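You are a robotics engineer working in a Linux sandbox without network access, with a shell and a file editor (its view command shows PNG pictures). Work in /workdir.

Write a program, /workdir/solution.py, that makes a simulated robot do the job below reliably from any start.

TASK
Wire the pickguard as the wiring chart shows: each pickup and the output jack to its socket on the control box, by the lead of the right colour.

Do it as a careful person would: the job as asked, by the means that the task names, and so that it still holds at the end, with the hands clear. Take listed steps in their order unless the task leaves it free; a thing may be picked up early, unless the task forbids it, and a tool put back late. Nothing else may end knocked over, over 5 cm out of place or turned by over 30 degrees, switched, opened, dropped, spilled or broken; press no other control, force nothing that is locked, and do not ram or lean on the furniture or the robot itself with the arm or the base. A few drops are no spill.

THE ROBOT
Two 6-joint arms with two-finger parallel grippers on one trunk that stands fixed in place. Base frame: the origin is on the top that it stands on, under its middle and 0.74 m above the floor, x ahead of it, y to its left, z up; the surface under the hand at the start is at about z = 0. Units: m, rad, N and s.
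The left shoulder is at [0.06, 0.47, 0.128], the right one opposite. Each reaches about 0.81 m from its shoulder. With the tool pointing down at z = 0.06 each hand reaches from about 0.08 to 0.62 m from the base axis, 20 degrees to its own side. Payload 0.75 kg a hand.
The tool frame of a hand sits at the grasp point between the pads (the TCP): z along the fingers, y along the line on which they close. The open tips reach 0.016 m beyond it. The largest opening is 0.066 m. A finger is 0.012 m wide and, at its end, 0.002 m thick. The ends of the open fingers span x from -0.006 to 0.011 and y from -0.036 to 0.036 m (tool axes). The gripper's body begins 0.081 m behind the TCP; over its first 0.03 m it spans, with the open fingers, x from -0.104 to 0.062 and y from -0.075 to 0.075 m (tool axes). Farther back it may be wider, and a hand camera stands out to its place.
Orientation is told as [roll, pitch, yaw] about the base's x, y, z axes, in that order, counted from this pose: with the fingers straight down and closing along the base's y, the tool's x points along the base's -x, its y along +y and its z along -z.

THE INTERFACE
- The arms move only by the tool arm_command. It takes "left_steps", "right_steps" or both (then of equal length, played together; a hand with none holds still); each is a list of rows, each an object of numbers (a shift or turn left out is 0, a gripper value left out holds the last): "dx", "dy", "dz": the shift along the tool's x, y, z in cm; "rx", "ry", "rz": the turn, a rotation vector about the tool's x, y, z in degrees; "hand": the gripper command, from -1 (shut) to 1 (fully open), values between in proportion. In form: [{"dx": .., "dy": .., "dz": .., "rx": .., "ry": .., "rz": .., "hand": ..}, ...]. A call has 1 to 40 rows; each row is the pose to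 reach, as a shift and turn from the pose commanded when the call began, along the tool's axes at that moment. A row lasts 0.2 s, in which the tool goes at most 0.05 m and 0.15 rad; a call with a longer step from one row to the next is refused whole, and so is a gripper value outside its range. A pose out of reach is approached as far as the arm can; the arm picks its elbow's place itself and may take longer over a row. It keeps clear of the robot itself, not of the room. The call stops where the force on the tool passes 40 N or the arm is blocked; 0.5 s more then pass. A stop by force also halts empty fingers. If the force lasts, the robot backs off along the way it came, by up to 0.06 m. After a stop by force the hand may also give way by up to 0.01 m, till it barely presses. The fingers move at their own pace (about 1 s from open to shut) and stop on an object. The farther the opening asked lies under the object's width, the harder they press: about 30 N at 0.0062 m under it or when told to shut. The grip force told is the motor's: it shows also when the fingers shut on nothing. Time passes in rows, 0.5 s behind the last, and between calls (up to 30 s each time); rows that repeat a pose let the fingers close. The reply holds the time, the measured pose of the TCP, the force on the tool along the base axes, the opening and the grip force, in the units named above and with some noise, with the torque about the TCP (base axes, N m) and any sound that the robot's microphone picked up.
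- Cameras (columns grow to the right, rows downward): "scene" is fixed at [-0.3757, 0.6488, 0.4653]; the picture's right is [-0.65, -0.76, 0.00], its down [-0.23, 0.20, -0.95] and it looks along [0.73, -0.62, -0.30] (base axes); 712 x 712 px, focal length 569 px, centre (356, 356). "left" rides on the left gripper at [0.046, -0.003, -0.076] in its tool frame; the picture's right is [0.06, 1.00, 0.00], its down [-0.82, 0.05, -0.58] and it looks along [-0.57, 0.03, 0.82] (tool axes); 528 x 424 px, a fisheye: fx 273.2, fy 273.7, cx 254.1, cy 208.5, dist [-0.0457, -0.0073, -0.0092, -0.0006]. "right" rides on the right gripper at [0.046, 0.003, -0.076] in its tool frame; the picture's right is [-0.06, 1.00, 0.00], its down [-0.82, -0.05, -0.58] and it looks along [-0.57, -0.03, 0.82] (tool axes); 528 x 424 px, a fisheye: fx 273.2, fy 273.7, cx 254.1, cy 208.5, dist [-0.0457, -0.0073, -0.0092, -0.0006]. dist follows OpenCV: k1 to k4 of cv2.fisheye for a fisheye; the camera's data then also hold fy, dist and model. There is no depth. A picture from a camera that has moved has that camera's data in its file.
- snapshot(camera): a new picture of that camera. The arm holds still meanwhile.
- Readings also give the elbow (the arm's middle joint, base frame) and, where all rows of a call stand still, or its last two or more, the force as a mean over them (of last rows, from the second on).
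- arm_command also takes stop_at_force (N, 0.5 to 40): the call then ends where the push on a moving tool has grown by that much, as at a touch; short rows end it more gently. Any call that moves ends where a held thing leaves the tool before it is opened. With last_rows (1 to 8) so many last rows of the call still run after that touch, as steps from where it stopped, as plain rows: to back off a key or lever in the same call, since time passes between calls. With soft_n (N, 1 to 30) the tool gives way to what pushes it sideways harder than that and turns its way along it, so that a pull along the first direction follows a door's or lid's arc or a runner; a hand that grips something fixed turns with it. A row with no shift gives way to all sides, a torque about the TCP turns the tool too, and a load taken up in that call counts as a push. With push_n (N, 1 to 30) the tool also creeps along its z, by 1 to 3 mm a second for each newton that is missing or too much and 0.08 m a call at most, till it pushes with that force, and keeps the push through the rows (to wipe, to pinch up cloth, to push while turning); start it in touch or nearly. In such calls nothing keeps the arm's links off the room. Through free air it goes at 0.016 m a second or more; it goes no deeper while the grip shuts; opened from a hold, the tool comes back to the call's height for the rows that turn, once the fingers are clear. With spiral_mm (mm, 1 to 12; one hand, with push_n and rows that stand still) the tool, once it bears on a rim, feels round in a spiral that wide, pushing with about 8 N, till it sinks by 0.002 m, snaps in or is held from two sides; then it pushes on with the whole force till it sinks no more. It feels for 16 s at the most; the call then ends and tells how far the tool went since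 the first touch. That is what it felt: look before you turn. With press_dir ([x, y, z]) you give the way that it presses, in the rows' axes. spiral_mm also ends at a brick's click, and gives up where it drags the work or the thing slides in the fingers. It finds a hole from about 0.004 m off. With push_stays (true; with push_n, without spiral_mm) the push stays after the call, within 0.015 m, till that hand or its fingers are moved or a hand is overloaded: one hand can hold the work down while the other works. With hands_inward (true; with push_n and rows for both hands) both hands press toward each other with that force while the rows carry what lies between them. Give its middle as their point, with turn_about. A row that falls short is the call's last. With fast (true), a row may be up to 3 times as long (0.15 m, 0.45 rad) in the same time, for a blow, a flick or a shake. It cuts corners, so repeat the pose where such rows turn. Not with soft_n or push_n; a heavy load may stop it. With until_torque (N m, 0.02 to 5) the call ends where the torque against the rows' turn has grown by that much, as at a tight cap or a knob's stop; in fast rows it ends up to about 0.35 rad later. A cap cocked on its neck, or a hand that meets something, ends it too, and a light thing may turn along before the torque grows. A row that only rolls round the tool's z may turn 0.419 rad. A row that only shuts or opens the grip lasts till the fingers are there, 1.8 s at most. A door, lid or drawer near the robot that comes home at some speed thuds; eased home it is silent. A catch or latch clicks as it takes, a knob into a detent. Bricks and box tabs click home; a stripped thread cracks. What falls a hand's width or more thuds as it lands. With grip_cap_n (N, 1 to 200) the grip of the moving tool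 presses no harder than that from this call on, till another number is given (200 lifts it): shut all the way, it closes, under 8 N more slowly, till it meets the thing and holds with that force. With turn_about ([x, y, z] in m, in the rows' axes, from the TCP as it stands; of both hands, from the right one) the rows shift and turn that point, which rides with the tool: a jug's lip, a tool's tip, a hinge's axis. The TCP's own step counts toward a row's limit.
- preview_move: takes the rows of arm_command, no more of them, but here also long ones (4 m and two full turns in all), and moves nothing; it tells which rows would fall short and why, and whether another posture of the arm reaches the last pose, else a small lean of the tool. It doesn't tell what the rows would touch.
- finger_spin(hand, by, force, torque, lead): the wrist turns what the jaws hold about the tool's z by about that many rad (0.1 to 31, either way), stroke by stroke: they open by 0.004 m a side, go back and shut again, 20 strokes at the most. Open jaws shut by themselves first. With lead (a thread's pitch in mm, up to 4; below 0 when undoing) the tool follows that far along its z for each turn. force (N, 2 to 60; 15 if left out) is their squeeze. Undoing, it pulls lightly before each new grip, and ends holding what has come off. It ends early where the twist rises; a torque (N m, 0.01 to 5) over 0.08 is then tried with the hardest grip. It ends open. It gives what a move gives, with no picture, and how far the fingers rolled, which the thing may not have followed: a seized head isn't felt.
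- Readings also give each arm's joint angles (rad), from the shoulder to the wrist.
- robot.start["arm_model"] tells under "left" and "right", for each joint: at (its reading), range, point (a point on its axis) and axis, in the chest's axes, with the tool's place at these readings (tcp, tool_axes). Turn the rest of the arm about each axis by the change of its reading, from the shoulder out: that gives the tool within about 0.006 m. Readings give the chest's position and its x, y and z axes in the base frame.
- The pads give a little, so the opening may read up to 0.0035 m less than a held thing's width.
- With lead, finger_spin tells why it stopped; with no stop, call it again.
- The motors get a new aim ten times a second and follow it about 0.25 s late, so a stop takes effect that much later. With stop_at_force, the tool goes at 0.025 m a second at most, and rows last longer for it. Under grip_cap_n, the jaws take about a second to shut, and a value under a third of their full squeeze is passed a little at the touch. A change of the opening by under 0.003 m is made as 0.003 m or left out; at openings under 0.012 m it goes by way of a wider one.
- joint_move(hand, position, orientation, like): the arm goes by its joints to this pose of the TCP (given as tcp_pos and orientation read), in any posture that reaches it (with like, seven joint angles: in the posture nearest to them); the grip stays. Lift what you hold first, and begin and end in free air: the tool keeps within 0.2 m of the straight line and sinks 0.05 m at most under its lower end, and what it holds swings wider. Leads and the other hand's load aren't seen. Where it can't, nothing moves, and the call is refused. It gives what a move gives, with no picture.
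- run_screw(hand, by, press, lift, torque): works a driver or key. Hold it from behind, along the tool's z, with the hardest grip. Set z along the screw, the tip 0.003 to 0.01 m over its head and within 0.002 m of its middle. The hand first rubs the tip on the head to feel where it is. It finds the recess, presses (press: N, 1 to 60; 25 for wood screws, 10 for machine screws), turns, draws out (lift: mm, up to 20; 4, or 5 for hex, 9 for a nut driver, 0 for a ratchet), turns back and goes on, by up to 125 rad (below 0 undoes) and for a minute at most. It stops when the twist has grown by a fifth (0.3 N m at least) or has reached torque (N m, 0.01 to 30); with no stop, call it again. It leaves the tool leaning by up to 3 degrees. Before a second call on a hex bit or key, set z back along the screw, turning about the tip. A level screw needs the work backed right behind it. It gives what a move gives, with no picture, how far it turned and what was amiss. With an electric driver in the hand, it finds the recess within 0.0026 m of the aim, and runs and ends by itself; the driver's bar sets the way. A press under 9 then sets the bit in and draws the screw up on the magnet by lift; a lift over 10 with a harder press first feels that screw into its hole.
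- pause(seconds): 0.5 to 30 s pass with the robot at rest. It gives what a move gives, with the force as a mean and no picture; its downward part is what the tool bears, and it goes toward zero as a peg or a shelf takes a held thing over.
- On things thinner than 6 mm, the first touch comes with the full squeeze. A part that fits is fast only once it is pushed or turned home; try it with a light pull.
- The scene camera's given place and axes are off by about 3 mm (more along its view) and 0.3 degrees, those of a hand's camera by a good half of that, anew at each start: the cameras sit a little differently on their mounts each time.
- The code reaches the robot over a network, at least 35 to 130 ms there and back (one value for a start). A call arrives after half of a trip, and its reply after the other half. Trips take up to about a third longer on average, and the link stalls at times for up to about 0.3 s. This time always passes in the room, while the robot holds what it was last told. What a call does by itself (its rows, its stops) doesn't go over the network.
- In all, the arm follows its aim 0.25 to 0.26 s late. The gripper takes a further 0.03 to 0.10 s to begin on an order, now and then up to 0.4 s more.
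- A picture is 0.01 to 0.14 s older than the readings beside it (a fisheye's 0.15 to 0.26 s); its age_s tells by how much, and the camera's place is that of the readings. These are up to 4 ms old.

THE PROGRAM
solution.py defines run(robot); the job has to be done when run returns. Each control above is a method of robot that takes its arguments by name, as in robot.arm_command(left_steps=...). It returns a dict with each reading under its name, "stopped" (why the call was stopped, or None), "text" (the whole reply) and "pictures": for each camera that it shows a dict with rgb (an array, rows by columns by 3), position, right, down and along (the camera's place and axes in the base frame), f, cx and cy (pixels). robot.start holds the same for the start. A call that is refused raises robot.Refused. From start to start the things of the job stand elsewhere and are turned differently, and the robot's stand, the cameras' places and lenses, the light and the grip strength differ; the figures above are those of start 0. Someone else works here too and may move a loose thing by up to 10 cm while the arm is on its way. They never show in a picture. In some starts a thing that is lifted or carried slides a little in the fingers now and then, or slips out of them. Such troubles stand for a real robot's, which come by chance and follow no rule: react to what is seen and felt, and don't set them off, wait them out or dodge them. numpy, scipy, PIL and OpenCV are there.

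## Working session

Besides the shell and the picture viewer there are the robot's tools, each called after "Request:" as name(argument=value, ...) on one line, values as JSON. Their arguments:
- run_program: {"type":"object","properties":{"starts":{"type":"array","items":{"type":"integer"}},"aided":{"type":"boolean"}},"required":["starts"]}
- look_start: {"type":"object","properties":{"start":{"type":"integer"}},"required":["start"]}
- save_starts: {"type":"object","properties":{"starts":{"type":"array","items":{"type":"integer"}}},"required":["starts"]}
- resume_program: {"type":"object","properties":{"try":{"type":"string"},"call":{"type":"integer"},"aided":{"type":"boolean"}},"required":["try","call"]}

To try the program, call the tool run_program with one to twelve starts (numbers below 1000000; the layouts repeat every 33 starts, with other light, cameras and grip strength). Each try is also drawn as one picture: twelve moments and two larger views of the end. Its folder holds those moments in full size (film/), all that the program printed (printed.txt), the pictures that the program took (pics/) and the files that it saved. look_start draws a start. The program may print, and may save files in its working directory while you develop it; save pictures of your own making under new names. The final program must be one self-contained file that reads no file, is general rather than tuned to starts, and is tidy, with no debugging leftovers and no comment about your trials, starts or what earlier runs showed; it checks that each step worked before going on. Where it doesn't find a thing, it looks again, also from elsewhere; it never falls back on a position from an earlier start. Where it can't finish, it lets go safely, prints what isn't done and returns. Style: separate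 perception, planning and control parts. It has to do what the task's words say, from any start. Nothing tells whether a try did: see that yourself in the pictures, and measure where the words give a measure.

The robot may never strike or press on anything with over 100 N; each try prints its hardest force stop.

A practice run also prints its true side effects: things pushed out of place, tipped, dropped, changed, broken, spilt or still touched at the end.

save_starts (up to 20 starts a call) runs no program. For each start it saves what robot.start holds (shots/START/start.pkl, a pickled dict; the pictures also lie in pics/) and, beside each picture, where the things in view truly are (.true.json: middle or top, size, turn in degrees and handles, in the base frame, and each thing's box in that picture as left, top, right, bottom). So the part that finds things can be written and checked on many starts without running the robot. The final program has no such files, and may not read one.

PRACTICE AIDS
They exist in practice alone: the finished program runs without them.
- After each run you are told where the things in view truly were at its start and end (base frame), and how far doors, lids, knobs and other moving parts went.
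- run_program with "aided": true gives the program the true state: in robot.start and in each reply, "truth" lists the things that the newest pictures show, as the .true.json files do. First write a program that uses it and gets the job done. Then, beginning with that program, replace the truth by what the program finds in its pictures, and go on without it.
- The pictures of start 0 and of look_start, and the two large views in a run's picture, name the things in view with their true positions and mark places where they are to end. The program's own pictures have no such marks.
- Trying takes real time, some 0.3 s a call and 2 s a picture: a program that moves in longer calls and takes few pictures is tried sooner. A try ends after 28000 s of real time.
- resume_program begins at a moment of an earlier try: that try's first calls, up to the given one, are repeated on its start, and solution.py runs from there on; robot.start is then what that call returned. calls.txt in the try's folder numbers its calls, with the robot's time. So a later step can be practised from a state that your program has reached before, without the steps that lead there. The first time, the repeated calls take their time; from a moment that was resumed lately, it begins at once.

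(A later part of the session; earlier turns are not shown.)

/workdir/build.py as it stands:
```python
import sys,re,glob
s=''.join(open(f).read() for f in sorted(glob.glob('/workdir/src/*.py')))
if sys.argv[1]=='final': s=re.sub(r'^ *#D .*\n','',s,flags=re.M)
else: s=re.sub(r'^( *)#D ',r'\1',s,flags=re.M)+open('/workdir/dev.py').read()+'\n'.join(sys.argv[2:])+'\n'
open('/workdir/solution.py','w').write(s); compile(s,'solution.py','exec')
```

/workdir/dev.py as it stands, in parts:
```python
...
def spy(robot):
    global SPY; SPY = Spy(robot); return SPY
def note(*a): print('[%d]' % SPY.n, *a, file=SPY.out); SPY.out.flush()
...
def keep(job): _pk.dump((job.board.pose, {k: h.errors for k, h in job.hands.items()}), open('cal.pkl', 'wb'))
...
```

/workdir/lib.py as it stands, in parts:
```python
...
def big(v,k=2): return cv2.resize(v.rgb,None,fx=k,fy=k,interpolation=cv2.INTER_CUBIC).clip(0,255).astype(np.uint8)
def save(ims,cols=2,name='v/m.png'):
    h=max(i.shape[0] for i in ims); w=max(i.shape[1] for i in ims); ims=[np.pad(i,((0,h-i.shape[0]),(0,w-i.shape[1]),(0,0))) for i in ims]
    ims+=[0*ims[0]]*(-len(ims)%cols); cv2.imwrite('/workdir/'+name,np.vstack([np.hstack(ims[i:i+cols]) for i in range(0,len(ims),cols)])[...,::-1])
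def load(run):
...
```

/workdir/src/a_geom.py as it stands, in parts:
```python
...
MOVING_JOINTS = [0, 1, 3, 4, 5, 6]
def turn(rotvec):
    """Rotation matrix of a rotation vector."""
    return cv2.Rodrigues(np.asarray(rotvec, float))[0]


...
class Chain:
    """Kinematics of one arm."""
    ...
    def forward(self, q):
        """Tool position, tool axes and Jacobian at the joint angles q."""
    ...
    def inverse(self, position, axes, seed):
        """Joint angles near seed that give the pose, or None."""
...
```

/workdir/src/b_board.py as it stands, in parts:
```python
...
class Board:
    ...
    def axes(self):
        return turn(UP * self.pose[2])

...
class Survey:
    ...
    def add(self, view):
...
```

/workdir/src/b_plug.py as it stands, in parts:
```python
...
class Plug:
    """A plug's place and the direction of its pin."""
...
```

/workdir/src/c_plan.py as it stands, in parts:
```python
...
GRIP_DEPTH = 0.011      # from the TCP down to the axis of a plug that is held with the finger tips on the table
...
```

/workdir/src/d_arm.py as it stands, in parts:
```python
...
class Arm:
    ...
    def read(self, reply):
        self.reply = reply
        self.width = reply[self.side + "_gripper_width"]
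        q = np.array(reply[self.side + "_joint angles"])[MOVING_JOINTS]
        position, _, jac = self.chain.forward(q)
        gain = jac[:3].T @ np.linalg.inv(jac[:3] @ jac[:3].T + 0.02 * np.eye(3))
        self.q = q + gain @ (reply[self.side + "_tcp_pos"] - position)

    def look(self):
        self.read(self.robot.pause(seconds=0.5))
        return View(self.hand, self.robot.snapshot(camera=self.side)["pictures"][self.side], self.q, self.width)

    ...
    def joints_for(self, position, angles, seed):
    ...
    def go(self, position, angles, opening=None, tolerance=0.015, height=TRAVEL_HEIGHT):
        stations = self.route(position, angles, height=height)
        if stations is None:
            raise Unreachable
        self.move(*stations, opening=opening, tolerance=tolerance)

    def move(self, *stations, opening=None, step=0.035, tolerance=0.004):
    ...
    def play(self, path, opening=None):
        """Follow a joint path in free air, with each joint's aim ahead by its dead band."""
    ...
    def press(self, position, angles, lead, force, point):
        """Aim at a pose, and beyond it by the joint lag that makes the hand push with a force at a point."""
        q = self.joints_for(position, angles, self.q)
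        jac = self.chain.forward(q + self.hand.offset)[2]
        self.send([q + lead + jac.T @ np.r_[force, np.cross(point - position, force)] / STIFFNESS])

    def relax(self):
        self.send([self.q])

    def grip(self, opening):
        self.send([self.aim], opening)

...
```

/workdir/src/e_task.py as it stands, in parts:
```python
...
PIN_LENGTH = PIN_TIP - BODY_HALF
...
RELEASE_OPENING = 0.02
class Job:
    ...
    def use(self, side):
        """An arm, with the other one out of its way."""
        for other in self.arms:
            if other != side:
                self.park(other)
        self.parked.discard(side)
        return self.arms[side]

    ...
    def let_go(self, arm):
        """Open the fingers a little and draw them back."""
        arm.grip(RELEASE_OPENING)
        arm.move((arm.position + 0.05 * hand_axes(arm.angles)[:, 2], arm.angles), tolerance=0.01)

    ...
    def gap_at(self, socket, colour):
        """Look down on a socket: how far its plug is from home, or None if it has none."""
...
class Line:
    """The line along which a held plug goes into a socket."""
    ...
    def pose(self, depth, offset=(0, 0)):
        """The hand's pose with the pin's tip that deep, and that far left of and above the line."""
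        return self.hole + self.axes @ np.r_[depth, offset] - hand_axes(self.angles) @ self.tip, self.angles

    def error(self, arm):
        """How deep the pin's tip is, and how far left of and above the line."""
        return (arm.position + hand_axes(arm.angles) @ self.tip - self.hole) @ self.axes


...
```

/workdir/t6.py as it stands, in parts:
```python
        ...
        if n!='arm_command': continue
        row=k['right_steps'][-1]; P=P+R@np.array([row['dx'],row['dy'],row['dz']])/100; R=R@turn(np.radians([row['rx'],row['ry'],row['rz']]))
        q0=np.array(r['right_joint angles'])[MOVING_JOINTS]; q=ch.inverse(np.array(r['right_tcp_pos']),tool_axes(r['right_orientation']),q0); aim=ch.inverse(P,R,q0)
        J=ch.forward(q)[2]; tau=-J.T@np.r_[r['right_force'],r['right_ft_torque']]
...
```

View /workdir/runs/015_start0/film.png

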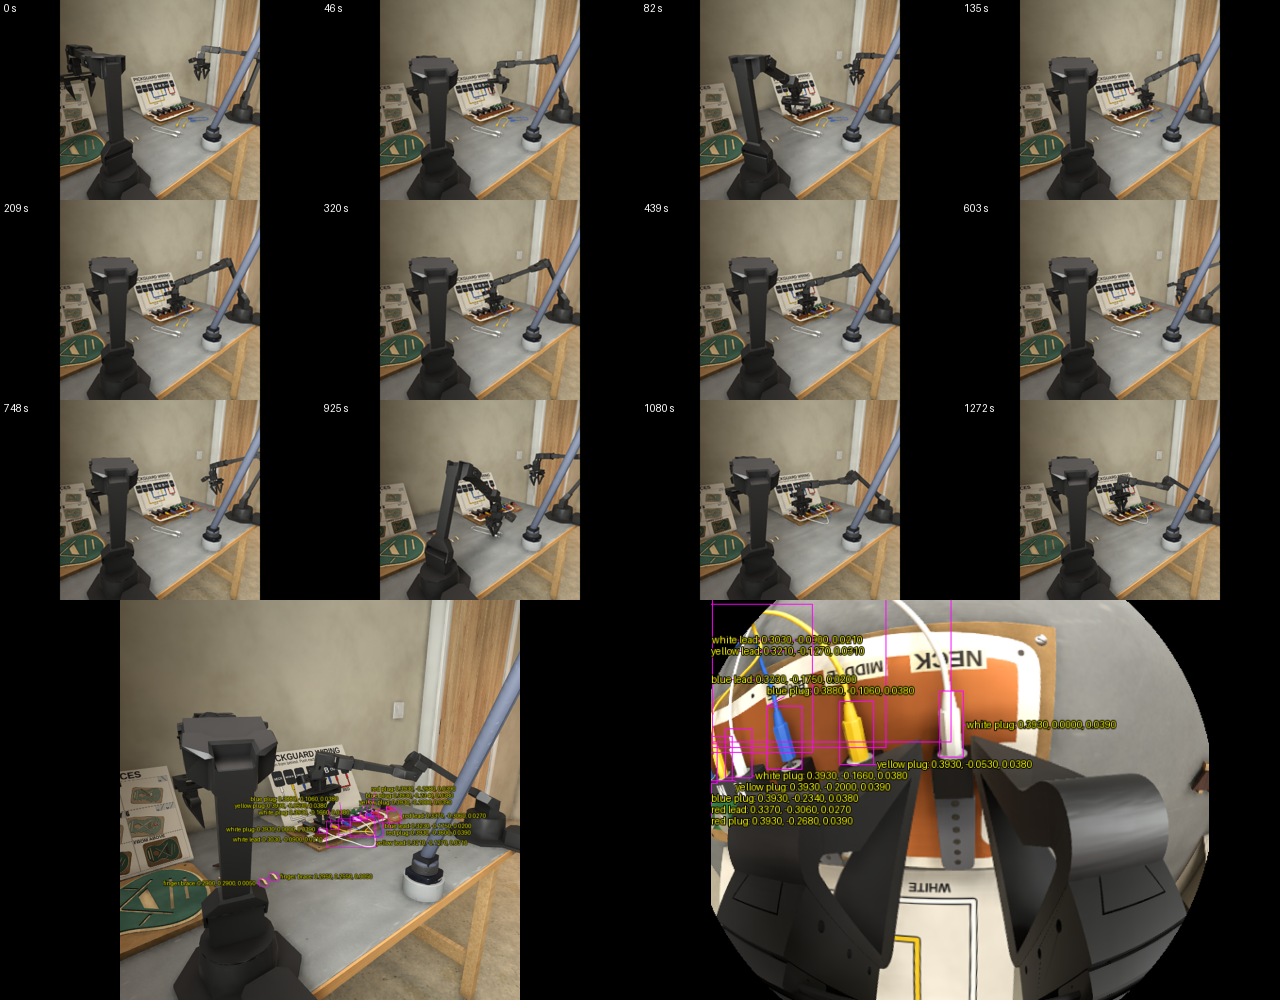

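```bash
cd /workdir && awk -F'[][]' '$2>=105 && $2<=300' runs/015_start0/trace.txt | cut -c1-130
```

```text
[105] shut 0.009 (3.0 0.0 -9.4 y0 p-0.4 s0.00)
[117] glide [-3.22  0.09 -0.04]
[118]   push 0.0 [-1.7  -0.06 -0.05] [-8.6, -5.0, -1.0] 0.009 
[119]   push 0.0 [-0.63  0.02  0.9 ] [-7.7, -4.6, -0.2] 0.009 
[120]   push 0.0 [-0.15  0.36  0.66] [-9.3, -4.7, 0.2] 0.009 
[121]   push 1.5 [-0.22  0.47  0.47] [-6.0, -2.4, 0.9] 0.009 
[122]   push 3.0 [-0.26  0.55  0.44] [-11.7, -4.9, 2.2] 0.009 
[123]   push 4.5 [-0.18  0.73  0.46] [-13.4, -4.0, 1.5] 0.009 
[124]   push 6.0 [-0.19  0.84  0.48] [-18.7, -6.6, 0.9] 0.009 
[134] glide [-3.36 -0.47  1.9 ]
[135]   push 0.0 [-1.58  0.12  1.73] [-7.2, -4.8, -0.8] 0.009 
[136]   push 0.0 [-0.44 -0.28  1.43] [-7.1, -4.1, 0.1] 0.009 
[137]   push 0.0 [0.14 0.04 1.2 ] [-8.7, -5.0, 0.3] 0.009 
[138]   push 1.5 [0.24 0.23 1.27] [-7.0, -3.1, 2.8] 0.009 
[139]   push 3.0 [0.52 0.66 1.79] [-10.7, -4.0, 3.6] 0.009 
[140]   push 4.5 [4.45 0.87 2.66] [-9.6, -3.5, 1.2] 0.009 
[141]   push 4.5 [7.61 0.93 2.48] [-15.5, -6.8, -0.3] 0.009 
[142]   push 4.5 [7.95 1.04 2.5 ] [-17.9, -7.7, 0.9] 0.009 
[143]   push 6.0 [8.65 1.48 2.2 ] [-20.9, -10.2, 0.9] 0.009 
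[144]   push 6.0 [8.73 1.47 2.12] [-20.5, -8.9, 2.2] 0.009 
[145]   push 7.5 [8.93 1.58 2.05] [-20.0, -7.9, 2.4] 0.009 
[146]   push 9.0 [9.33 1.49 1.87] [-20.4, -7.4, 3.6] 0.009 
[147]   push 10.5 [14.    1.07  2.17] [-23.7, -9.4, -0.7] 0.009 snap
[156] gap B [ -0.6    0.51 -10.94] [1.]
[162] boot 0.006 [14.77  0.07  0.35]
[165]   push 3.0 [14.68  0.7  -0.31] [-14.8, -5.6, 0.5] 0.006 
[166]   push 4.5 [14.64  0.81 -0.29] [-16.9, -7.1, 0.6] 0.006 
[167]   push 6.0 [14.58  0.86 -0.43] [-23.8, -8.7, 2.2] 0.006 
[168]   push 7.5 [14.71  1.07 -0.5 ] [-20.4, -7.0, 0.9] 0.006 
[169]   push 9.0 [14.68  1.23 -0.42] [-26.4, -10.5, 0.8] 0.006 
[170]   push 10.5 [14.72  1.26 -0.49] [-24.6, -8.5, 3.4] 0.006 
[171]   push 12.0 [14.7   1.56 -0.56] [-28.4, -10.2, 4.6] 0.006 
[172]   push 13.5 [14.61  1.86 -0.45] [-35.4, -13.7, 0.9] 0.006 
[173]   push 15.0 [14.66  1.99 -0.45] [-36.8, -13.1, 1.1] 0.006 
[174] STOP stopped in row 1 (right hand): the force on the tool passed its limit at 40 N (the readings are from after the stop); t
[174]   push 16.5 [14.46  1.3  -0.5 ] [-0.3, -0.1, 1.7] 0.006 
[183] gap B [-0.27  0.3  -9.61] [1.]
[187] search blue ['(248.9 -153.4 5.0 y95 p0.0 s0.92)']
[200] inspect 3 (249.5 -154.2 6.4 y95 p-1.8 s0.99) TRUE [ 248. -149.    5.] y94 t90
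[200] grasp right False 0 [ 0.   -0.03  1.66] 0.0 0.022 blocked 0.001653159
[207] down [-0.21  0.3  -1.29] [-1.5   7.28  5.47]
[208] shut 0.0095 (-0.4 -0.0 -9.3 y0 p-0.3 s0.00)
[219] glide [-3.76 -0.72  0.04]
[220]   push 0.0 [-0.97 -0.58 -0.  ] [-8.2, -8.8, -0.6] 0.0095 
[221]   push 0.0 [-0.69 -0.23 -0.52] [-11.2, -9.3, 2.1] 0.0092 
[222]   push 1.5 [ 1.52  0.94 -0.06] [-7.4, -5.7, 0.8] 0.009 
[223]   push 1.5 [ 2.64  0.94 -0.31] [-12.3, -11.9, -1.1] 0.009 
[224]   push 1.5 [ 2.74  0.94 -0.37] [-13.1, -11.1, 0.7] 0.009 
[225]   push 3.0 [ 3.73  0.86 -0.08] [-7.5, -5.3, 1.1] 0.009 
[226]   push 3.0 [ 3.89  0.93 -0.15] [-11.2, -7.3, 1.3] 0.009 
[227]   push 4.5 [ 7.34  0.92 -0.23] [-8.6, -3.8, 3.1] 0.009 
[228]   push 4.5 [ 7.48  1.03 -0.4 ] [-18.3, -13.8, 1.8] 0.009 
[229]   push 6.0 [ 7.65  1.06 -0.6 ] [-15.1, -8.5, 4.6] 0.009 
[230]   push 7.5 [ 7.65  1.15 -0.59] [-22.2, -14.3, 1.5] 0.009 
[231]   push 9.0 [ 7.75  1.26 -0.57] [-20.9, -12.0, 3.2] 0.009 
[232]   push 10.5 [ 7.97  1.1  -0.1 ] [-19.5, -8.5, 3.8] 0.009 
[233]   push 12.0 [ 8.19  1.14 -0.19] [-26.3, -16.4, 1.8] 0.009 
[234]   push 13.5 [ 8.8   1.4  -0.56] [-27.4, -14.4, 0.9] 0.009 
[243] gap BRIDGE [ 5.21  0.13 14.17] [0.99]
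[249] boot 0.006 [ 8.96 -0.54  0.47]
[252]   push 3.0 [ 9.01  0.94 -0.55] [-11.1, -7.0, 1.3] 0.006 
[253]   push 4.5 [ 8.93  1.56 -0.51] [-12.0, -7.2, 2.1] 0.006 
[254]   push 6.0 [ 8.94  1.59 -0.59] [-12.9, -5.7, 3.5] 0.006 
[255]   push 7.5 [ 8.94  1.81 -0.6 ] [-19.9, -10.7, -0.6] 0.006 
[256]   push 9.0 [ 9.14  2.32 -0.64] [-15.4, -6.1, 3.3] 0.006 
[257]   push 10.5 [ 9.22  2.37 -0.56] [-23.0, -12.8, -0.8] 0.006 
[258]   push 12.0 [ 9.21  2.56 -0.54] [-22.9, -9.7, 0.1] 0.006 
[259]   push 13.5 [ 9.25  2.81 -0.43] [-22.0, -8.0, 2.5] 0.006 
[260]   push 15.0 [ 9.27  2.92 -0.41] [-32.9, -18.2, -1.6] 0.006 
[261]   push 16.5 [ 9.32  3.06 -0.39] [-28.0, -11.6, 1.5] 0.006 
[262]   push 18.0 [ 9.36  3.22 -0.37] [-28.3, -10.5, 2.9] 0.006 
[271] gap BRIDGE [5.4  0.05 8.05] [0.98]
[279] boot 0.0055 [ 7.25  0.5  -1.04]
[282]   push 3.0 [ 7.24  0.85 -1.  ] [-10.8, -9.3, 0.8] 0.0055 
[283]   push 4.5 [ 7.33  2.09 -0.85] [-9.9, -4.6, 1.3] 0.0055 
[284]   push 6.0 [ 7.34  2.28 -0.91] [-18.3, -12.5, -1.0] 0.0055 
[285]   push 7.5 [ 7.42  2.46 -0.89] [-18.2, -9.9, -0.5] 0.0055 
[286]   push 9.0 [ 7.58  3.22 -0.9 ] [-12.7, -2.2, 4.6] 0.0055 
[287]   push 10.5 [ 7.58  3.26 -1.  ] [-19.0, -8.6, 0.6] 0.0055 
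[288]   push 12.0 [ 7.57  3.35 -0.99] [-24.1, -10.7, 0.2] 0.0055 
[289]   push 13.5 [ 7.53  3.71 -0.99] [-21.5, -7.7, 2.8] 0.0055 
[290]   push 15.0 [ 7.61  3.71 -0.97] [-29.1, -14.4, 0.2] 0.0055 
[291]   push 16.5 [ 7.64  3.79 -0.89] [-27.9, -11.0, 1.7] 0.0055 
[292]   push 18.0 [ 7.67  3.93 -0.79] [-28.4, -9.6, 3.5] 0.0055 
```

```bash
cd /workdir && awk -F'[][]' '($2>=398 && $2<=418)||($2>=486&&$2<=505)||($2>=580&&$2<=615)||($2>=949&&$2<=965)||($2>=1072&&$2<=1110)||($2>=1177&&$2<=1220)' runs/015_start0/trace.txt | cut -c1-130
```

```text
[398] glide [-1.57 -0.49  0.5 ]
[399]   push 0.0 [ 0.35 -0.15 -0.17] [-7.4, -5.7, 0.4] 0.009 
[400]   push 0.0 [1.79 0.12 0.06] [-8.5, -5.4, -0.3] 0.009 
[401]   push 0.0 [ 2.    0.64 -0.  ] [-12.0, -7.6, 1.9] 0.009 
[402]   push 1.5 [2.89 0.63 0.28] [-9.4, -6.1, 0.5] 0.009 
[403]   push 1.5 [3.33 0.68 0.32] [-10.5, -6.3, 2.4] 0.009 
[404]   push 3.0 [5.84 0.62 0.38] [-7.7, -3.3, 0.4] 0.009 
[405]   push 4.5 [8.35 0.84 0.23] [-16.5, -8.5, 1.3] 0.009 
[406]   push 4.5 [8.73 1.04 0.18] [-19.5, -10.6, 1.1] 0.009 
[407]   push 6.0 [9.24 0.97 0.2 ] [-17.0, -8.6, 3.7] 0.009 
[408]   push 7.5 [9.49 1.05 0.14] [-20.0, -9.6, 2.4] 0.009 
[409]   push 9.0 [9.73 1.17 0.21] [-26.3, -12.8, 0.6] 0.009 
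[410]   push 10.5 [9.98 1.31 0.15] [-27.8, -13.6, 1.2] 0.009 
[411]   push 12.0 [14.2   1.18  0.15] [-28.6, -13.2, 0.6] 0.009 snap
[486] glide [-1.17 -0.59 -0.22]
[487]   push 0.0 [ 0.85 -0.61  0.3 ] [-9.0, -10.6, -0.5] 0.009 
[488]   push 0.0 [1.69 0.3  0.37] [-8.5, -11.5, -0.4] 0.009 
[489]   push 0.0 [1.8  0.3  0.27] [-11.0, -11.6, -0.6] 0.009 
[490]   push 1.5 [2.84 0.5  0.35] [-11.6, -13.9, 1.0] 0.009 
[491]   push 1.5 [2.97 0.54 0.36] [-9.9, -10.2, 1.4] 0.009 
[492]   push 3.0 [3.45 0.44 0.32] [-10.3, -9.3, 0.9] 0.009 
[493]   push 4.5 [7.29 0.68 0.66] [-9.2, -6.2, 0.3] 0.009 
[494]   push 4.5 [8.09 0.35 0.34] [-16.6, -14.7, -1.7] 0.009 
[495]   push 4.5 [8.25 0.39 0.26] [-17.1, -14.2, -1.6] 0.009 
[496]   push 6.0 [8.67 0.45 0.26] [-18.7, -16.2, 0.3] 0.009 
[497]   push 7.5 [9.17 0.65 0.21] [-14.7, -9.1, 3.7] 0.009 
[498]   push 9.0 [9.6  1.08 0.6 ] [-16.5, -9.7, 2.0] 0.009 
[499]   push 10.5 [9.76 1.14 0.64] [-26.1, -19.6, -1.5] 0.009 
[500]   push 12.0 [13.98  0.72  0.45] [-20.5, -10.9, 0.0] 0.009 snap
[580] glide [-1.77 -0.42 -0.2 ]
[581]   push 0.0 [-0.29 -0.19 -0.17] [-8.3, -3.2, -0.9] 0.009 
[582]   push 0.0 [-0.18 -0.12 -0.67] [-10.4, -3.2, 0.2] 0.009 
[583]   push 1.5 [-0.18 -0.11 -0.67] [-9.4, -3.2, 1.1] 0.009 
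[584]   push 3.0 [-0.18  0.03 -0.66] [-13.2, -2.3, -0.1] 0.009 
[585]   push 4.5 [ 0.06  0.13 -0.6 ] [-14.5, -3.8, 2.2] 0.009 
[586]   push 6.0 [ 0.16  0.31 -0.67] [-19.7, -3.1, 2.6] 0.009 
[596] glide [-4.4  -0.76  1.79]
[597]   push 0.0 [-0.5   0.59  1.92] [-7.1, -2.0, -0.9] 0.009 
[598]   push 0.0 [1.1  0.53 1.68] [-11.1, -3.2, 2.1] 0.009 
[599]   push 0.0 [1.18 0.52 1.17] [-13.6, -3.7, 3.2] 0.009 
[600]   push 1.5 [1.18 0.56 1.01] [-9.7, -1.9, 3.2] 0.009 
[601]   push 3.0 [1.19 0.65 1.11] [-17.7, -4.0, 1.9] 0.009 
[602]   push 4.5 [1.38 0.66 1.22] [-20.3, -4.8, 2.7] 0.009 
[603]   push 6.0 [7.53 0.29 3.  ] [-13.4, -2.2, -2.6] 0.009 
[604]   push 4.5 [8.15 0.33 2.76] [-20.7, -5.1, 0.6] 0.009 
[605]   push 6.0 [8.93 0.59 2.36] [-24.3, -5.4, 1.6] 0.009 
[606]   push 6.0 [9.05 0.6  2.27] [-23.7, -5.5, 1.5] 0.009 
[607]   push 7.5 [9.13 0.6  2.28] [-25.1, -3.9, 1.9] 0.009 
[608]   push 9.0 [10.29  0.54  2.19] [-28.6, -6.4, -0.7] 0.009 
[609]   push 9.0 [13.97  0.42  2.25] [-21.1, -5.0, -3.7] 0.009 snap
[949] glide [0.57 0.29 2.45]
[950]   push 0.0 [2.1  0.47 1.38] [-9.9, -4.5, 2.1] 0.0095 
[951]   push 0.0 [2.15 0.56 0.5 ] [-9.9, -5.3, 2.5] 0.0092 
[952]   push 1.5 [2.22 0.75 0.16] [-11.0, -3.5, 2.3] 0.0092 
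[953]   push 3.0 [4.67 0.8  0.86] [-10.4, -3.6, 0.7] 0.0092 
[954]   push 3.0 [7.91 0.68 1.23] [-9.5, -3.4, 0.5] 0.009 
[955]   push 4.5 [9.7  0.97 1.34] [-17.3, -6.0, -0.5] 0.009 
[956]   push 4.5 [10.5   1.3   1.25] [-19.2, -7.2, 1.5] 0.009 
[957]   push 4.5 [10.73  1.2   1.08] [-20.4, -7.4, 1.1] 0.009 
[958]   push 6.0 [11.13  1.26  0.9 ] [-19.6, -6.9, 3.6] 0.009 
[959]   push 7.5 [14.93  0.98  1.44] [-18.6, -6.2, -3.3] 0.009 snap
[1072] glide [-1.55  0.09 -0.63]
[1073]   push 0.0 [-1.1   0.31 -0.48] [-1.2, -0.6, 1.0] 0.009 
[1074]   push 1.5 [-0.14 -0.51 -0.42] [-10.3, -8.0, 1.0] 0.009 
[1075]   push 1.5 [-0.15 -0.32 -0.4 ] [-9.6, -6.9, 0.1] 0.009 
[1076]   push 3.0 [-0.17 -0.13 -0.52] [-10.5, -5.3, 1.8] 0.009 
[1077]   push 4.5 [-0.18  0.18 -0.52] [-14.3, -7.0, 0.4] 0.009 
[1078]   push 6.0 [-0.1   0.36 -0.5 ] [-12.7, -6.0, 2.0] 0.009 
[1088] glide [-3.61  1.14  1.03]
[1089]   push 0.0 [-1.55  0.59  1.36] [-3.4, -2.5, 1.4] 0.009 
[1090]   push 0.0 [-0.28 -0.48  1.3 ] [-5.8, -4.8, 0.8] 0.009 
[1091]   push 0.0 [0.5  0.04 1.55] [-7.3, -5.5, 0.0] 0.009 
[1092]   push 0.0 [0.82 0.82 1.78] [-9.5, -7.8, 0.5] 0.009 
[1093]   push 1.5 [0.91 0.86 1.89] [-8.1, -4.9, 1.3] 0.009 
[1094]   push 3.0 [3.68 0.72 2.69] [-6.3, -4.2, 0.4] 0.009 
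[1095]   push 3.0 [4.8  0.82 2.8 ] [-14.4, -8.4, 0.7] 0.009 
[1096]   push 3.0 [6.64 0.8  2.62] [-8.8, -5.8, 0.4] 0.009 
[1097]   push 4.5 [7.77 0.83 2.68] [-13.0, -6.6, 1.7] 0.009 
[1098]   push 4.5 [8.08 0.88 2.72] [-15.6, -9.8, -1.4] 0.009 
[1099]   push 6.0 [8.67 0.88 2.79] [-15.1, -7.8, 1.0] 0.009 
[1100]   push 7.5 [9.43 0.99 2.56] [-20.8, -10.7, 1.4] 0.009 
[1101]   push 7.5 [9.52 1.06 2.56] [-23.3, -11.6, 0.4] 0.009 
[1102]   push 9.0 [9.7  1.14 2.42] [-22.2, -10.7, 1.7] 0.009 
[1103]   push 10.5 [9.86 1.3  2.35] [-25.9, -13.5, 1.4] 0.009 
[1104]   push 12.0 [14.52  1.01  2.94] [-22.5, -8.2, -2.0] 0.009 snap
[1177] glide [-4.09  0.56  0.23]
[1178]   push 0.0 [-1.91  0.62 -0.86] [-10.8, -14.7, -1.0] 0.009 
[1179]   push 0.0 [-0.37  0.66 -0.57] [-10.5, -14.2, -1.0] 0.009 
[1180]   push 0.0 [-0.33  1.27 -1.45] [-11.4, -15.5, -0.9] 0.009 
[1181]   push 1.5 [-0.34  1.44 -1.46] [-1.9, 0.9, 2.5] 0.009 
[1182]   push 3.0 [-0.22  1.85 -1.62] [-0.8, 5.3, 4.4] 0.009 
[1183]   push 4.5 [-0.43  2.01 -2.09] [-10.7, -6.3, 1.7] 0.009 
[1184]   push 6.0 [-0.15  2.64 -2.83] [-1.2, 8.4, 4.0] 0.009 
[1194] glide [-3.31  0.73  1.3 ]
[1195]   push 0.0 [-1.53  0.63 -1.15] [5.8, 7.5, 2.2] 0.009 
[1196]   push 0.0 [-0.4   0.03 -0.17] [-9.3, -14.0, -1.2] 0.009 
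[1197]   push 0.0 [1.16 0.82 2.14] [-11.0, -15.0, -2.4] 0.009 
[1198]   push 0.0 [1.29 0.86 2.26] [-12.4, -16.7, -0.7] 0.009 
[1199]   push 1.5 [1.43 0.73 0.63] [1.8, 7.6, 5.3] 0.009 
[1200]   push 3.0 [1.69 0.56 0.68] [-6.7, -3.2, 1.0] 0.009 
[1201]   push 4.5 [4.15 0.84 0.9 ] [-2.8, 2.1, 2.1] 0.009 
[1202]   push 4.5 [4.54 0.85 0.96] [-18.3, -18.2, -2.7] 0.009 
[1203]   push 6.0 [7.5  0.37 0.95] [-13.3, -8.5, -1.7] 0.009 
[1204]   push 4.5 [8.1  0.39 0.81] [-17.7, -18.5, -1.7] 0.009 
[1205]   push 6.0 [8.52 0.62 0.76] [-21.6, -20.5, -1.2] 0.009 
[1206]   push 7.5 [8.88 0.67 1.17] [-16.8, -14.1, 1.3] 0.009 
[1207]   push 9.0 [9.75 0.87 1.02] [-16.7, -11.5, 2.2] 0.009 
[1208]   push 9.0 [9.83 0.85 0.93] [-25.4, -22.5, -0.4] 0.009 
[1209]   push 10.5 [13.9   0.62  1.2 ] [-25.3, -21.9, -2.1] 0.009 snap
```

```bash
cd /workdir && sed -n '240,252p' runs/015_start0/calls.txt | cut -c1-150; ls runs/015_start0 | head; grep -l push_n *.py
cat > mk.py <<'E'
import sys,pickle,base64,subprocess,zlib
run,exp=sys.argv[1:3]
L=pickle.load(open(f'/workdir/runs/{run}/log.pkl','rb')); S=dict(L[0][2]); S.pop('truth',None)
S['pictures']={k:{a:b for a,b in v.items() if a!='rgb'} for k,v in S['pictures'].items()}
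cal=pickle.load(open(f'/workdir/runs/{run}/cal.pkl','rb'))
blob=base64.b64encode(zlib.compress(pickle.dumps((S,cal)))).decode()
code=f'''
import base64,zlib
def resumed(robot):
    S,cal=_pk.loads(zlib.decompress(base64.b64decode({blob!r})))
    robot=spy(robot); now=robot.pause(seconds=0.5); robot.start=S; robot.log[0]=('start',{{}},S)
    job=Job(robot); job.board.pose=cal[0]
    for k,a in job.arms.items():
        a.hand.errors=cal[1][k]; a.read(now); a.aim=a.q.copy()
    keep(job)
    return job
'''+open(exp).read()
subprocess.run(['python3','/workdir/build.py','dev',code]+sys.argv[3:],check=True)
E
```

```text
240 229.3 s preview_move
241 230.9 s arm_command
242 232.0 s pause
243 232.1 s snapshot
244 232.3 s preview_move
245 233.5 s arm_command
246 234.5 s arm_command
247 235.3 s arm_command
248 236.2 s arm_command
249 237.2 s arm_command
250 238.3 s pause
251 238.4 s snapshot
252 239.3 s arm_command
cal.pkl
calls.txt
film
film.png
log.pkl
pics
printed.txt
solution.py
trace.txt
```

```bash
cd /workdir && cat > t9.py <<'E'
from lib import *
L,H,V,b=load('015_start0')
ims=[]
for v in V:
    if v.n in (110,114,130,150,156,164,177,243,251,265,216,237) or 108<v.n<116 or 210<v.n<217 or 234<v.n<240:
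        print(v.n,v.width); im=big(v,2)[100:600,250:800].copy(); cv2.putText(im,str(v.n),(10,30),0,1,(255,0,255),2); ims.append(im)
save(ims[:12],4)
E
python3 t9.py
```

```text
110 0.009
114 0.009
150 0.009
156 0.066
164 0.006
177 0.006
213 0.0095
216 0.0095
237 0.009
243 0.0658
251 0.006
265 0.006
```

View /workdir/v/m.png

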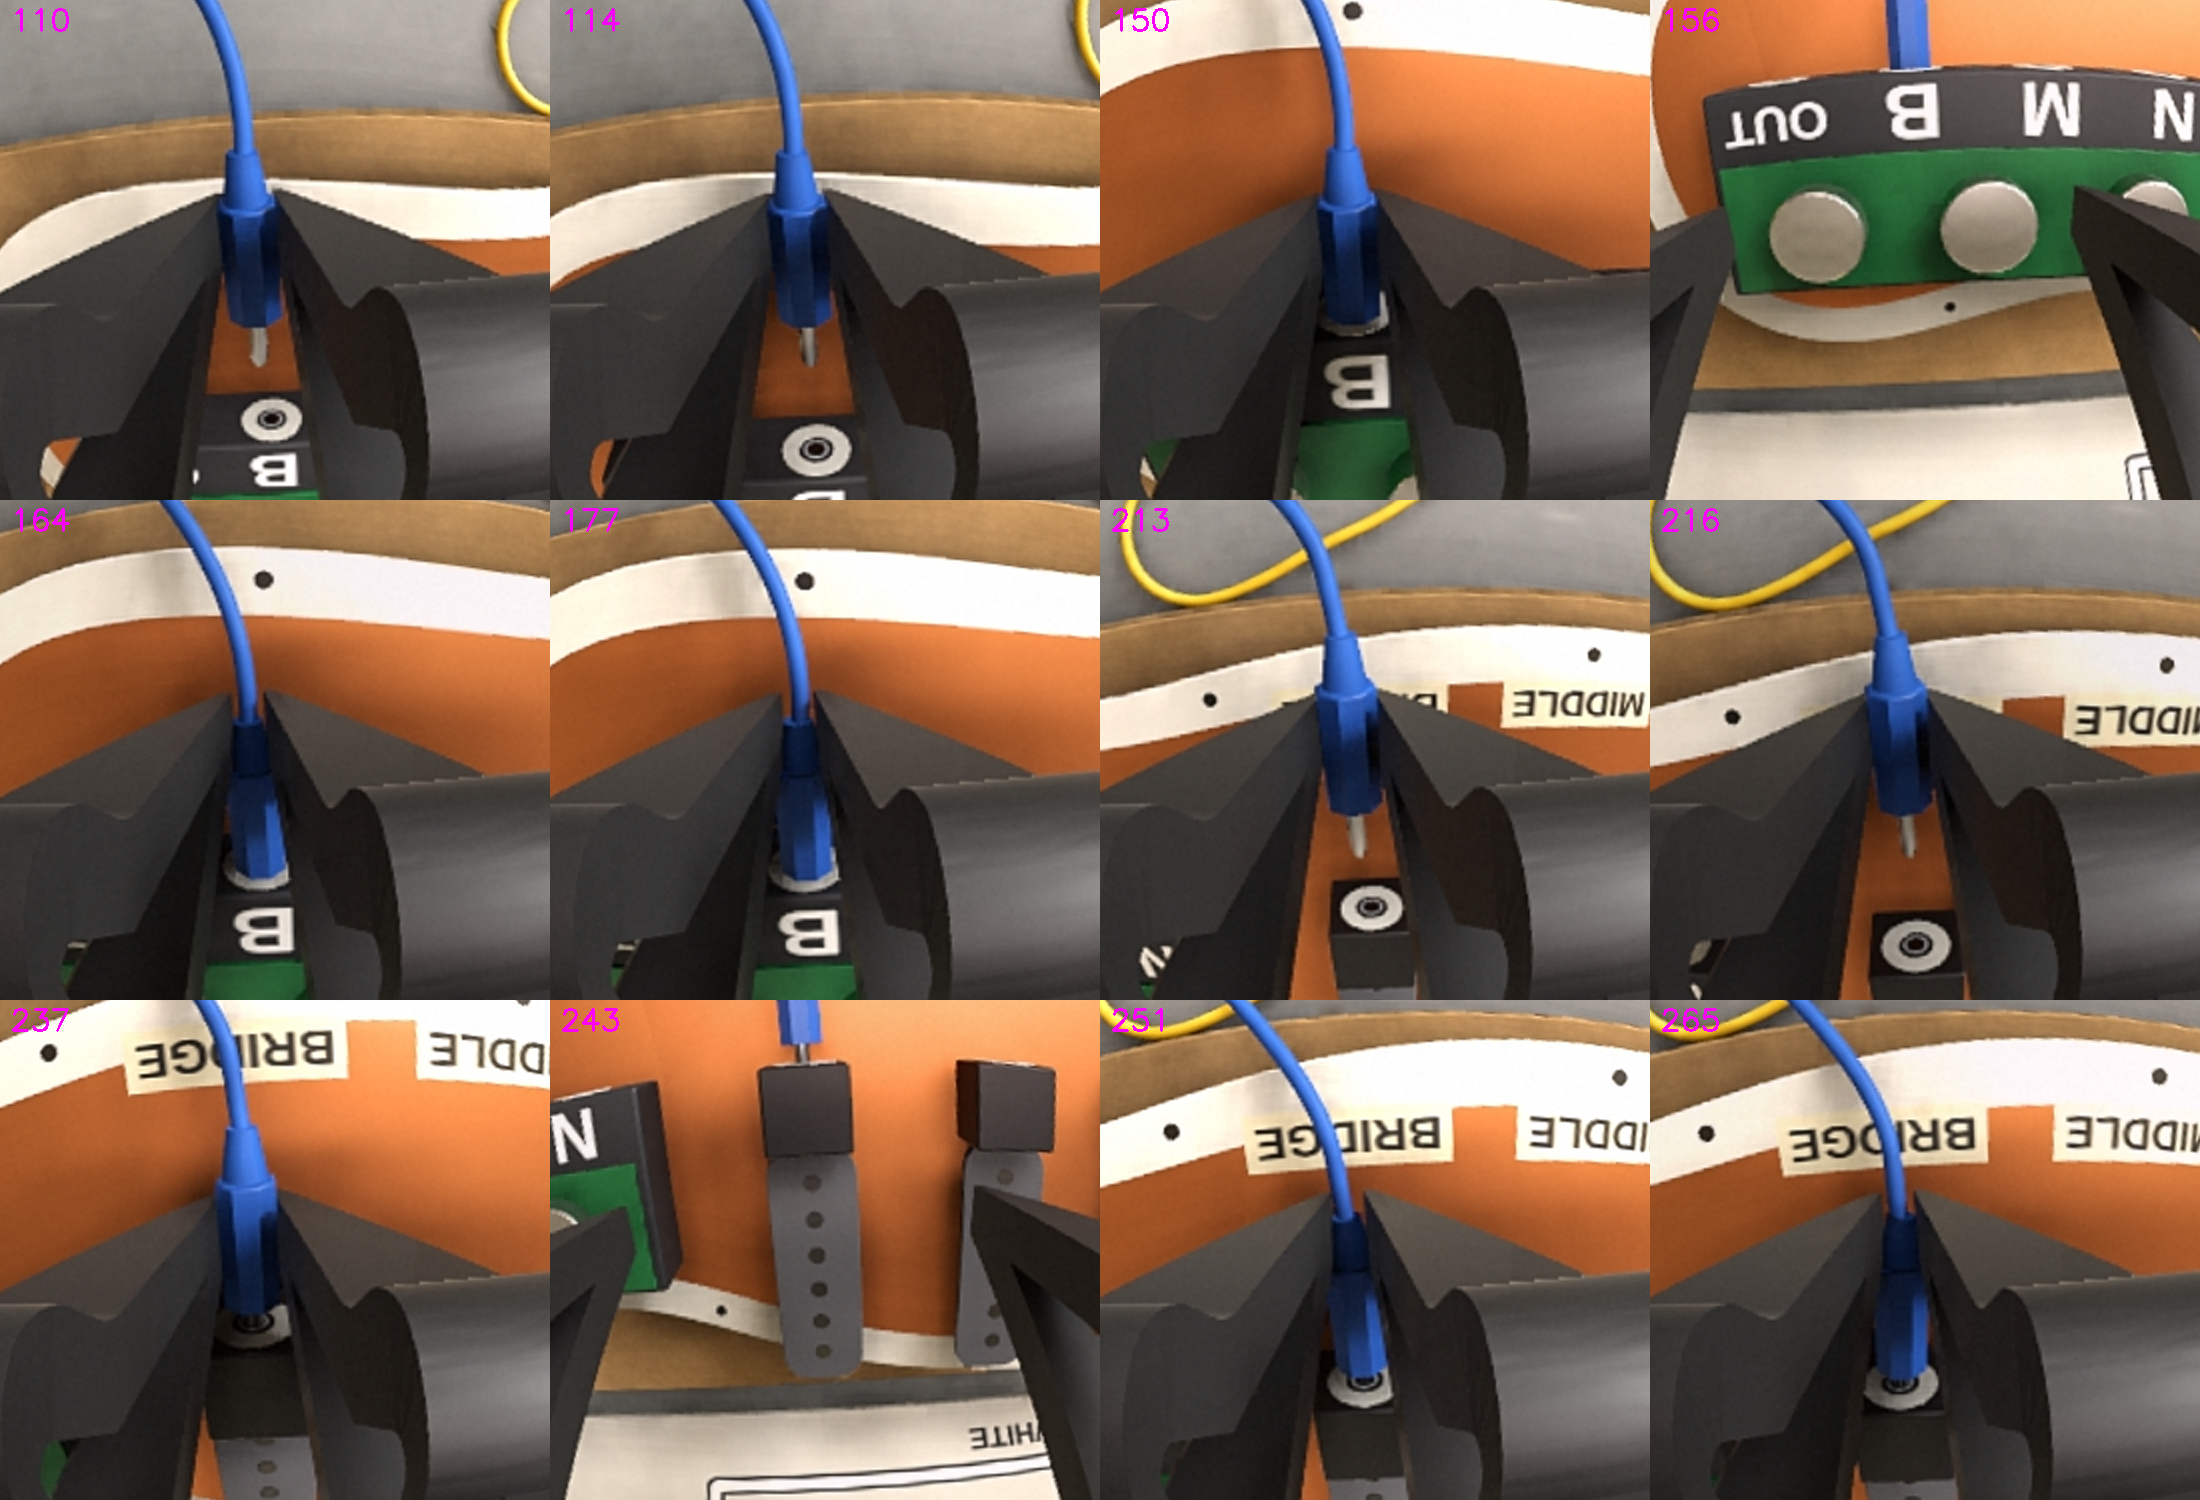

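```bash
cd /workdir && mkdir -p x && cat > x/e1.py <<'E'
def _run(robot):
    job=resumed(robot); arm=job.arms['right']; socket='BRIDGE'; gap=0.0053
    line = Line(job.board, socket, Plug((0.017, 0, -GRIP_DEPTH), 0.0, 0.0))
    depth = PIN_LENGTH - gap
    arm.go(*line.pose(depth - 0.006, (0, 0.03)), opening=RELEASE_OPENING, height=0.085)
    arm.move(line.pose(depth - 0.006), tolerance=0.002)
    for back in (0.003, 0.0):
        arm.play([arm.joints_for(*line.pose(depth - back), arm.q)])
    lead = arm.aim - arm.q
    arm.grip(0.0)
    note('boot', arm.width, line.error(arm) * 1000, 'lead', lead*1000)
    side=0; up=0
    def step(F,y,z):
        nonlocal side,up
        e=line.error(arm)
        side+=np.clip((y-e[1])*500,-1,1); up=np.clip(up+np.clip((z-e[2])*1000,-1.5,1.5),-7,7)
        p,a=line.pose(e[0]+0.002,(y,z))
        arm.press(p,a,lead,line.axes@[F,side,up],line.hole)
        note('F',F,'y',y*1000,'z',z*1000,'side %.1f up %.1f'%(side,up),line.error(arm)*1000,(arm.angles-a)*1000,arm.reply['right_force'],arm.reply['right_ft_torque'],arm.reply.get('heard',''))
        return 'snap' in str(arm.reply.get('heard','')) or arm.reply['stopped']
    for F,y,z in [(f,.0003,0) for f in (3,5,7,9,10,11,12,13,14,15,15,15)]+[(15,.0003,z) for z in [.002]*6+[.004]*6+[-.002]*10]:
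        if step(F,y,z): break
    arm.look()
    arm.relax(); job.let_go(arm); job.parked.add('left'); job.gap_at(socket,'blue')
E
python3 mk.py 015_start0 x/e1.py
```

```text
(no output)
```

Request:
resume_program(try="015_start0", call=243, aided=true)

```text
start 0: the program ran to its end; ended at 255 s after 28 calls; force stops 1, the hardest at 40 N; side effects: none; picture: runs/016_start0/film.png
truly, at the start (base frame, m): white lead middle [0.28, 0.086, 0.002]; white plug middle [0.191, 0.035, 0.005], turned 108.0 degrees; white plug middle [0.178, 0.075, 0.005], turned 107.0 degrees; yellow lead middle [0.288, -0.111, 0.002]; yellow plug middle [0.226, -0.045, 0.005], turned 33.0 degrees; yellow plug middle [0.261, -0.022, 0.005], turned 33.0 degrees; blue lead middle [0.227, -0.23, 0.002]; blue plug middle [0.245, -0.151, 0.005], turned -27.0 degrees; blue plug middle [0.282, -0.17, 0.005], turned -27.0 degrees; red lead middle [0.277, -0.479, 0.002]; red plug middle [0.203, -0.461, 0.005], turned 60.0 degrees; red plug middle [0.224, -0.425, 0.005], turned 60.0 degrees; long tone bar middle [0.315, 0.37, 0.007], turned 0.0 degrees; bridge plate middle [0.435, 0.31, 0.01], turned 0.0 degrees; plate rest middle [0.435, 0.31, 0.004], turned -90.0 degrees; short tone bar middle [0.305, 0.33, 0.006], turned 0.0 degrees
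truly, at the end (base frame, m): white lead middle [0.28, 0.086, 0.002]; white plug middle [0.191, 0.035, 0.005], turned 108.0 degrees; white plug middle [0.178, 0.075, 0.005], turned 107.0 degrees; yellow lead middle [0.288, -0.111, 0.002]; yellow plug middle [0.226, -0.045, 0.005], turned 33.0 degrees; yellow plug middle [0.261, -0.022, 0.005], turned 33.0 degrees; blue lead middle [0.322, -0.171, 0.026]; blue plug middle [0.393, -0.106, 0.038], turned -89.0 degrees; blue plug middle [0.393, -0.234, 0.038], turned -90.0 degrees; red lead middle [0.277, -0.479, 0.002]; red plug middle [0.224, -0.425, 0.005], turned 60.0 degrees; wiring chart middle [0.634, -0.16, 0.133], turned -90.0 degrees; long tone bar middle [0.315, 0.37, 0.007], turned 0.0 degrees; short tone bar middle [0.305, 0.33, 0.006], turned 0.0 degrees; finger brace middle [0.29, 0.29, 0.005], turned 0.0 degrees; finger brace middle [0.295, 0.255, 0.005], turned -2.0 degrees
```

```bash
cd /workdir; cut -c1-170 runs/016_start0/trace.txt
```

```text
[7] boot 0.006 [ 8.75 -0.36  0.45] lead [ 0.17 15.17 -7.   -2.   -4.    0.64]
[8] F 3 y 0.3 z 0 side 0.3 up -0.5 [ 8.91  0.86 -0.63] [1.17 5.55 1.44] [-14.4, -10.6, 2.0] [-0.15, 0.06, -0.02] 
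[9] F 5 y 0.3 z 0 side 0.0 up 0.2 [ 9.02  1.38 -0.71] [1.65 5.35 1.82] [-17.4, -11.8, -0.6] [0.13, 0.13, -0.11] 
[10] F 7 y 0.3 z 0 side -0.5 up 0.9 [ 9.02  1.91 -0.16] [1.39 5.07 0.91] [-20.9, -13.6, -1.4] [0.3, 0.1, -0.18] 
[11] F 9 y 0.3 z 0 side -1.3 up 1.1 [ 9.02  1.97 -0.05] [ 1.83  4.8  -1.9 ] [-17.0, -8.1, 0.2] [-0.07, 0.57, -0.12] 
[12] F 10 y 0.3 z 0 side -2.1 up 1.1 [9.19 2.06 0.04] [ 0.79  3.5  -2.62] [-15.9, -3.2, 1.3] [-0.09, 0.53, -0.08] 
[13] F 11 y 0.3 z 0 side -3.0 up 1.1 [9.14 2.05 0.06] [ 0.43  3.03 -4.  ] [-18.4, -5.5, 1.3] [0.02, 0.27, -0.05] 
[14] F 12 y 0.3 z 0 side -3.9 up 1.0 [9.14 2.1  0.07] [ 0.6   2.94 -4.91] [-17.2, -0.3, 2.8] [-0.03, 0.6, -0.07] 
[15] F 13 y 0.3 z 0 side -4.8 up 0.9 [9.22 2.1  0.09] [ 0.88  2.7  -6.92] [-20.4, -2.7, 1.6] [0.03, 0.41, -0.04] 
[16] F 14 y 0.3 z 0 side -5.7 up 0.8 [9.24 1.95 0.01] [  0.63   2.93 -10.94] [-26.7, -7.2, -0.2] [0.48, 0.27, -0.11] 
[17] F 15 y 0.3 z 0 side -6.5 up 0.8 [9.38 1.94 0.19] [ -0.18   1.41 -10.78] [-25.5, -3.8, -0.6] [0.37, 0.31, -0.09] 
[18] F 15 y 0.3 z 0 side -7.3 up 0.6 [9.6  1.62 0.1 ] [ -0.55   1.51 -17.07] [-21.8, 1.1, 1.9] [0.1, 0.55, -0.05] 
[19] F 15 y 0.3 z 0 side -8.0 up 0.5 [14.51 -1.99  0.87] [ -3.02  -5.28 -24.66] [-26.8, -1.9, 2.3] [0.24, 0.64, -0.02] snap
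[28] gap BRIDGE [ 0.2  -0.21 28.36] [1.]
```

```bash
cd /workdir && cat > t10.py <<'E'
from lib import *
rows=[]
for run in ('015_start0','016_start0'):
    L=pickle.load(open(f'runs/{run}/log.pkl','rb')); ch=Chain(L[0][2],'right')
    pushes=[int(l[1:l.index(']')]) for l in open(f'runs/{run}/trace.txt') if '  push' in l or '] F ' in l]
    seq=[];cur=[]
    for n in pushes:
        if cur and n!=cur[-1]+1: seq.append(cur);cur=[]
        cur.append(n)
    seq.append(cur)
    for s in seq:
        aim=None; out=[]
        for n in s:
            nm,k,r=L[n]
            if r['stopped']: break
            q=np.array(r['right_joint angles'])[MOVING_JOINTS]
            if aim is None: aim=q.copy()
            else:
                p,a,_=ch.forward(aim); row=k['right_steps'][-1]
                aim=ch.inverse(p+a@np.array([row['dx'],row['dy'],row['dz']])/100,a@turn(np.radians([row['rx'],row['ry'],row['rz']])),aim)
            J=ch.forward(q)[2]; W=-np.r_[r['right_force'],r['right_ft_torque']]
            out.append(np.r_[aim-q,J.T@W])
        out=np.array(out)
        if len(out)>7:
            out-=out.mean(0); rows.append(out)
            print(run,s[0],'K',np.array([out[:,i]@out[:,6+i]/(out[:,i]@out[:,i]) for i in range(6)]).round(1),'lag range',np.ptp(out[:,:6],axis=0)*1000,'tau range',np.ptp(out[:,6:],axis=0))
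R=np.vstack(rows)
import matplotlib; matplotlib.use('Agg'); import matplotlib.pyplot as P
f,ax=P.subplots(2,3,figsize=(15,8))
for i,a in enumerate(ax.flat): a.plot(R[:,i]*1000,R[:,6+i],'.')
P.savefig('v/m.png',dpi=70)
E
python3 t10.py
```

```text
015_start0 135 K [ 68.3 139.6 313.2  52.4 116.6   7. ] lag range [28.96 11.48 18.45 22.47 32.12 12.6 ] tau range [2.15 3.03 7.23 1.23 3.89 0.28]
015_start0 165 K [ 60.9 113.5 359.5  59.6 110.   22.5] lag range [40.41 10.71 20.49 24.05 40.39  9.18] tau range [2.68 1.72 7.87 1.59 4.7  0.29]
015_start0 220 K [ 68.8  35.6 255.6  60.3  94.4  11. ] lag range [68.22  9.01 24.11 34.72 41.69 15.21] tau range [4.93 2.86 6.82 2.04 4.09 0.23]
015_start0 252 K [ 70.4 208.  299.   57.9 114.8  35.7] lag range [72.84  8.85 18.82 41.03 33.37  4.22] tau range [4.95 3.75 7.96 2.43 4.31 0.25]
015_start0 282 K [ 78.6  62.5 210.   64.3 108.5  17.5] lag range [74.66 10.15 19.89 39.68 32.45  4.1 ] tau range [6.21 3.23 6.97 2.68 3.61 0.15]
015_start0 313 K [ 73.3 101.6 240.7  57.3  87.4  17.3] lag range [75.26 11.4  20.33 42.74 35.14  4.94] tau range [5.26 2.53 6.75 2.57 3.88 0.2 ]
015_start0 342 K [ 72.6  31.1 175.6  59.   89.4   8.1] lag range [72.52  7.18 20.31 40.88 33.46  5.84] tau range [5.29 1.79 5.15 2.53 3.04 0.19]
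015_start0 399 K [ 62.6 136.8 378.8  58.6 118.9  19.5] lag range [42.6  14.12 18.63 24.63 39.21  8.93] tau range [2.98 2.09 7.35 1.44 4.68 0.25]
015_start0 429 K [ 81.4 115.1 218.4  60.5 114.4  15.6] lag range [54.56  8.7  29.4  36.6  40.46  9.97] tau range [4.26 1.41 6.22 2.1  4.16 0.22]
015_start0 487 K [ 69.2 -78.  152.9  61.1  85.1  12.7] lag range [62.71 10.68 21.35 30.97 24.87 12.64] tau range [5.06 3.39 5.7  1.88 3.77 0.22]
015_start0 521 K [ 68.5  20.8 190.3  57.7 120.3  16.1] lag range [82.86  9.42 16.08 44.13 26.35  3.93] tau range [5.58 4.8  8.16 2.54 4.61 0.15]
015_start0 597 K [ 59.1 287.7 233.4  47.4 137.8  16.4] lag range [13.5  12.09 31.54 11.5  31.95  6.52] tau range [1.2  3.65 8.32 0.69 4.79 0.22]
015_start0 950 K [ 92.6 201.7 334.8  38.2 103.4  -5.1] lag range [13.8   9.61 13.75 18.13 27.3   8.82] tau range [1.36 3.15 4.67 0.73 2.66 0.07]
015_start0 979 K [ 72.6 159.  241.6  48.9 107.8  -9.4] lag range [44.42  9.1  32.08 31.9  45.79  5.3 ] tau range [3.26 2.04 6.91 1.57 4.75 0.21]
015_start0 1089 K [ 82.1 106.9 247.3  58.3 112.8  12.7] lag range [42.91 11.65 27.5  27.49 34.08 16.89] tau range [3.8  2.92 7.83 1.61 4.79 0.31]
015_start0 1122 K [ 65.3 141.9 415.   61.8 117.1  18. ] lag range [50.43 10.51 16.11 28.62 36.58  9.71] tau range [3.57 2.23 8.18 1.87 4.63 0.25]
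015_start0 1195 K [  72.7 -136.3  205.9   59.1  180.2   14.4] lag range [60.85 12.7  22.79 26.43 24.22 11.8 ] tau range [ 4.79  6.88 10.42  1.67  8.33  0.14]
016_start0 8 K [ 72.2  30.2  63.8  68.7 -31.3   3.5] lag range [95.25  9.39  8.42 45.84 12.09 14.68] tau range [7.11 2.39 4.44 3.43 1.86 0.14]Traceback (most recent call last):
  File "/workdir/t10.py", line 28, in <module>
    import matplotlib; matplotlib.use('Agg'); import matplotlib.pyplot as P
    ^^^^^^^^^^^^^^^^^
ModuleNotFoundError: No module named 'matplotlib'
```

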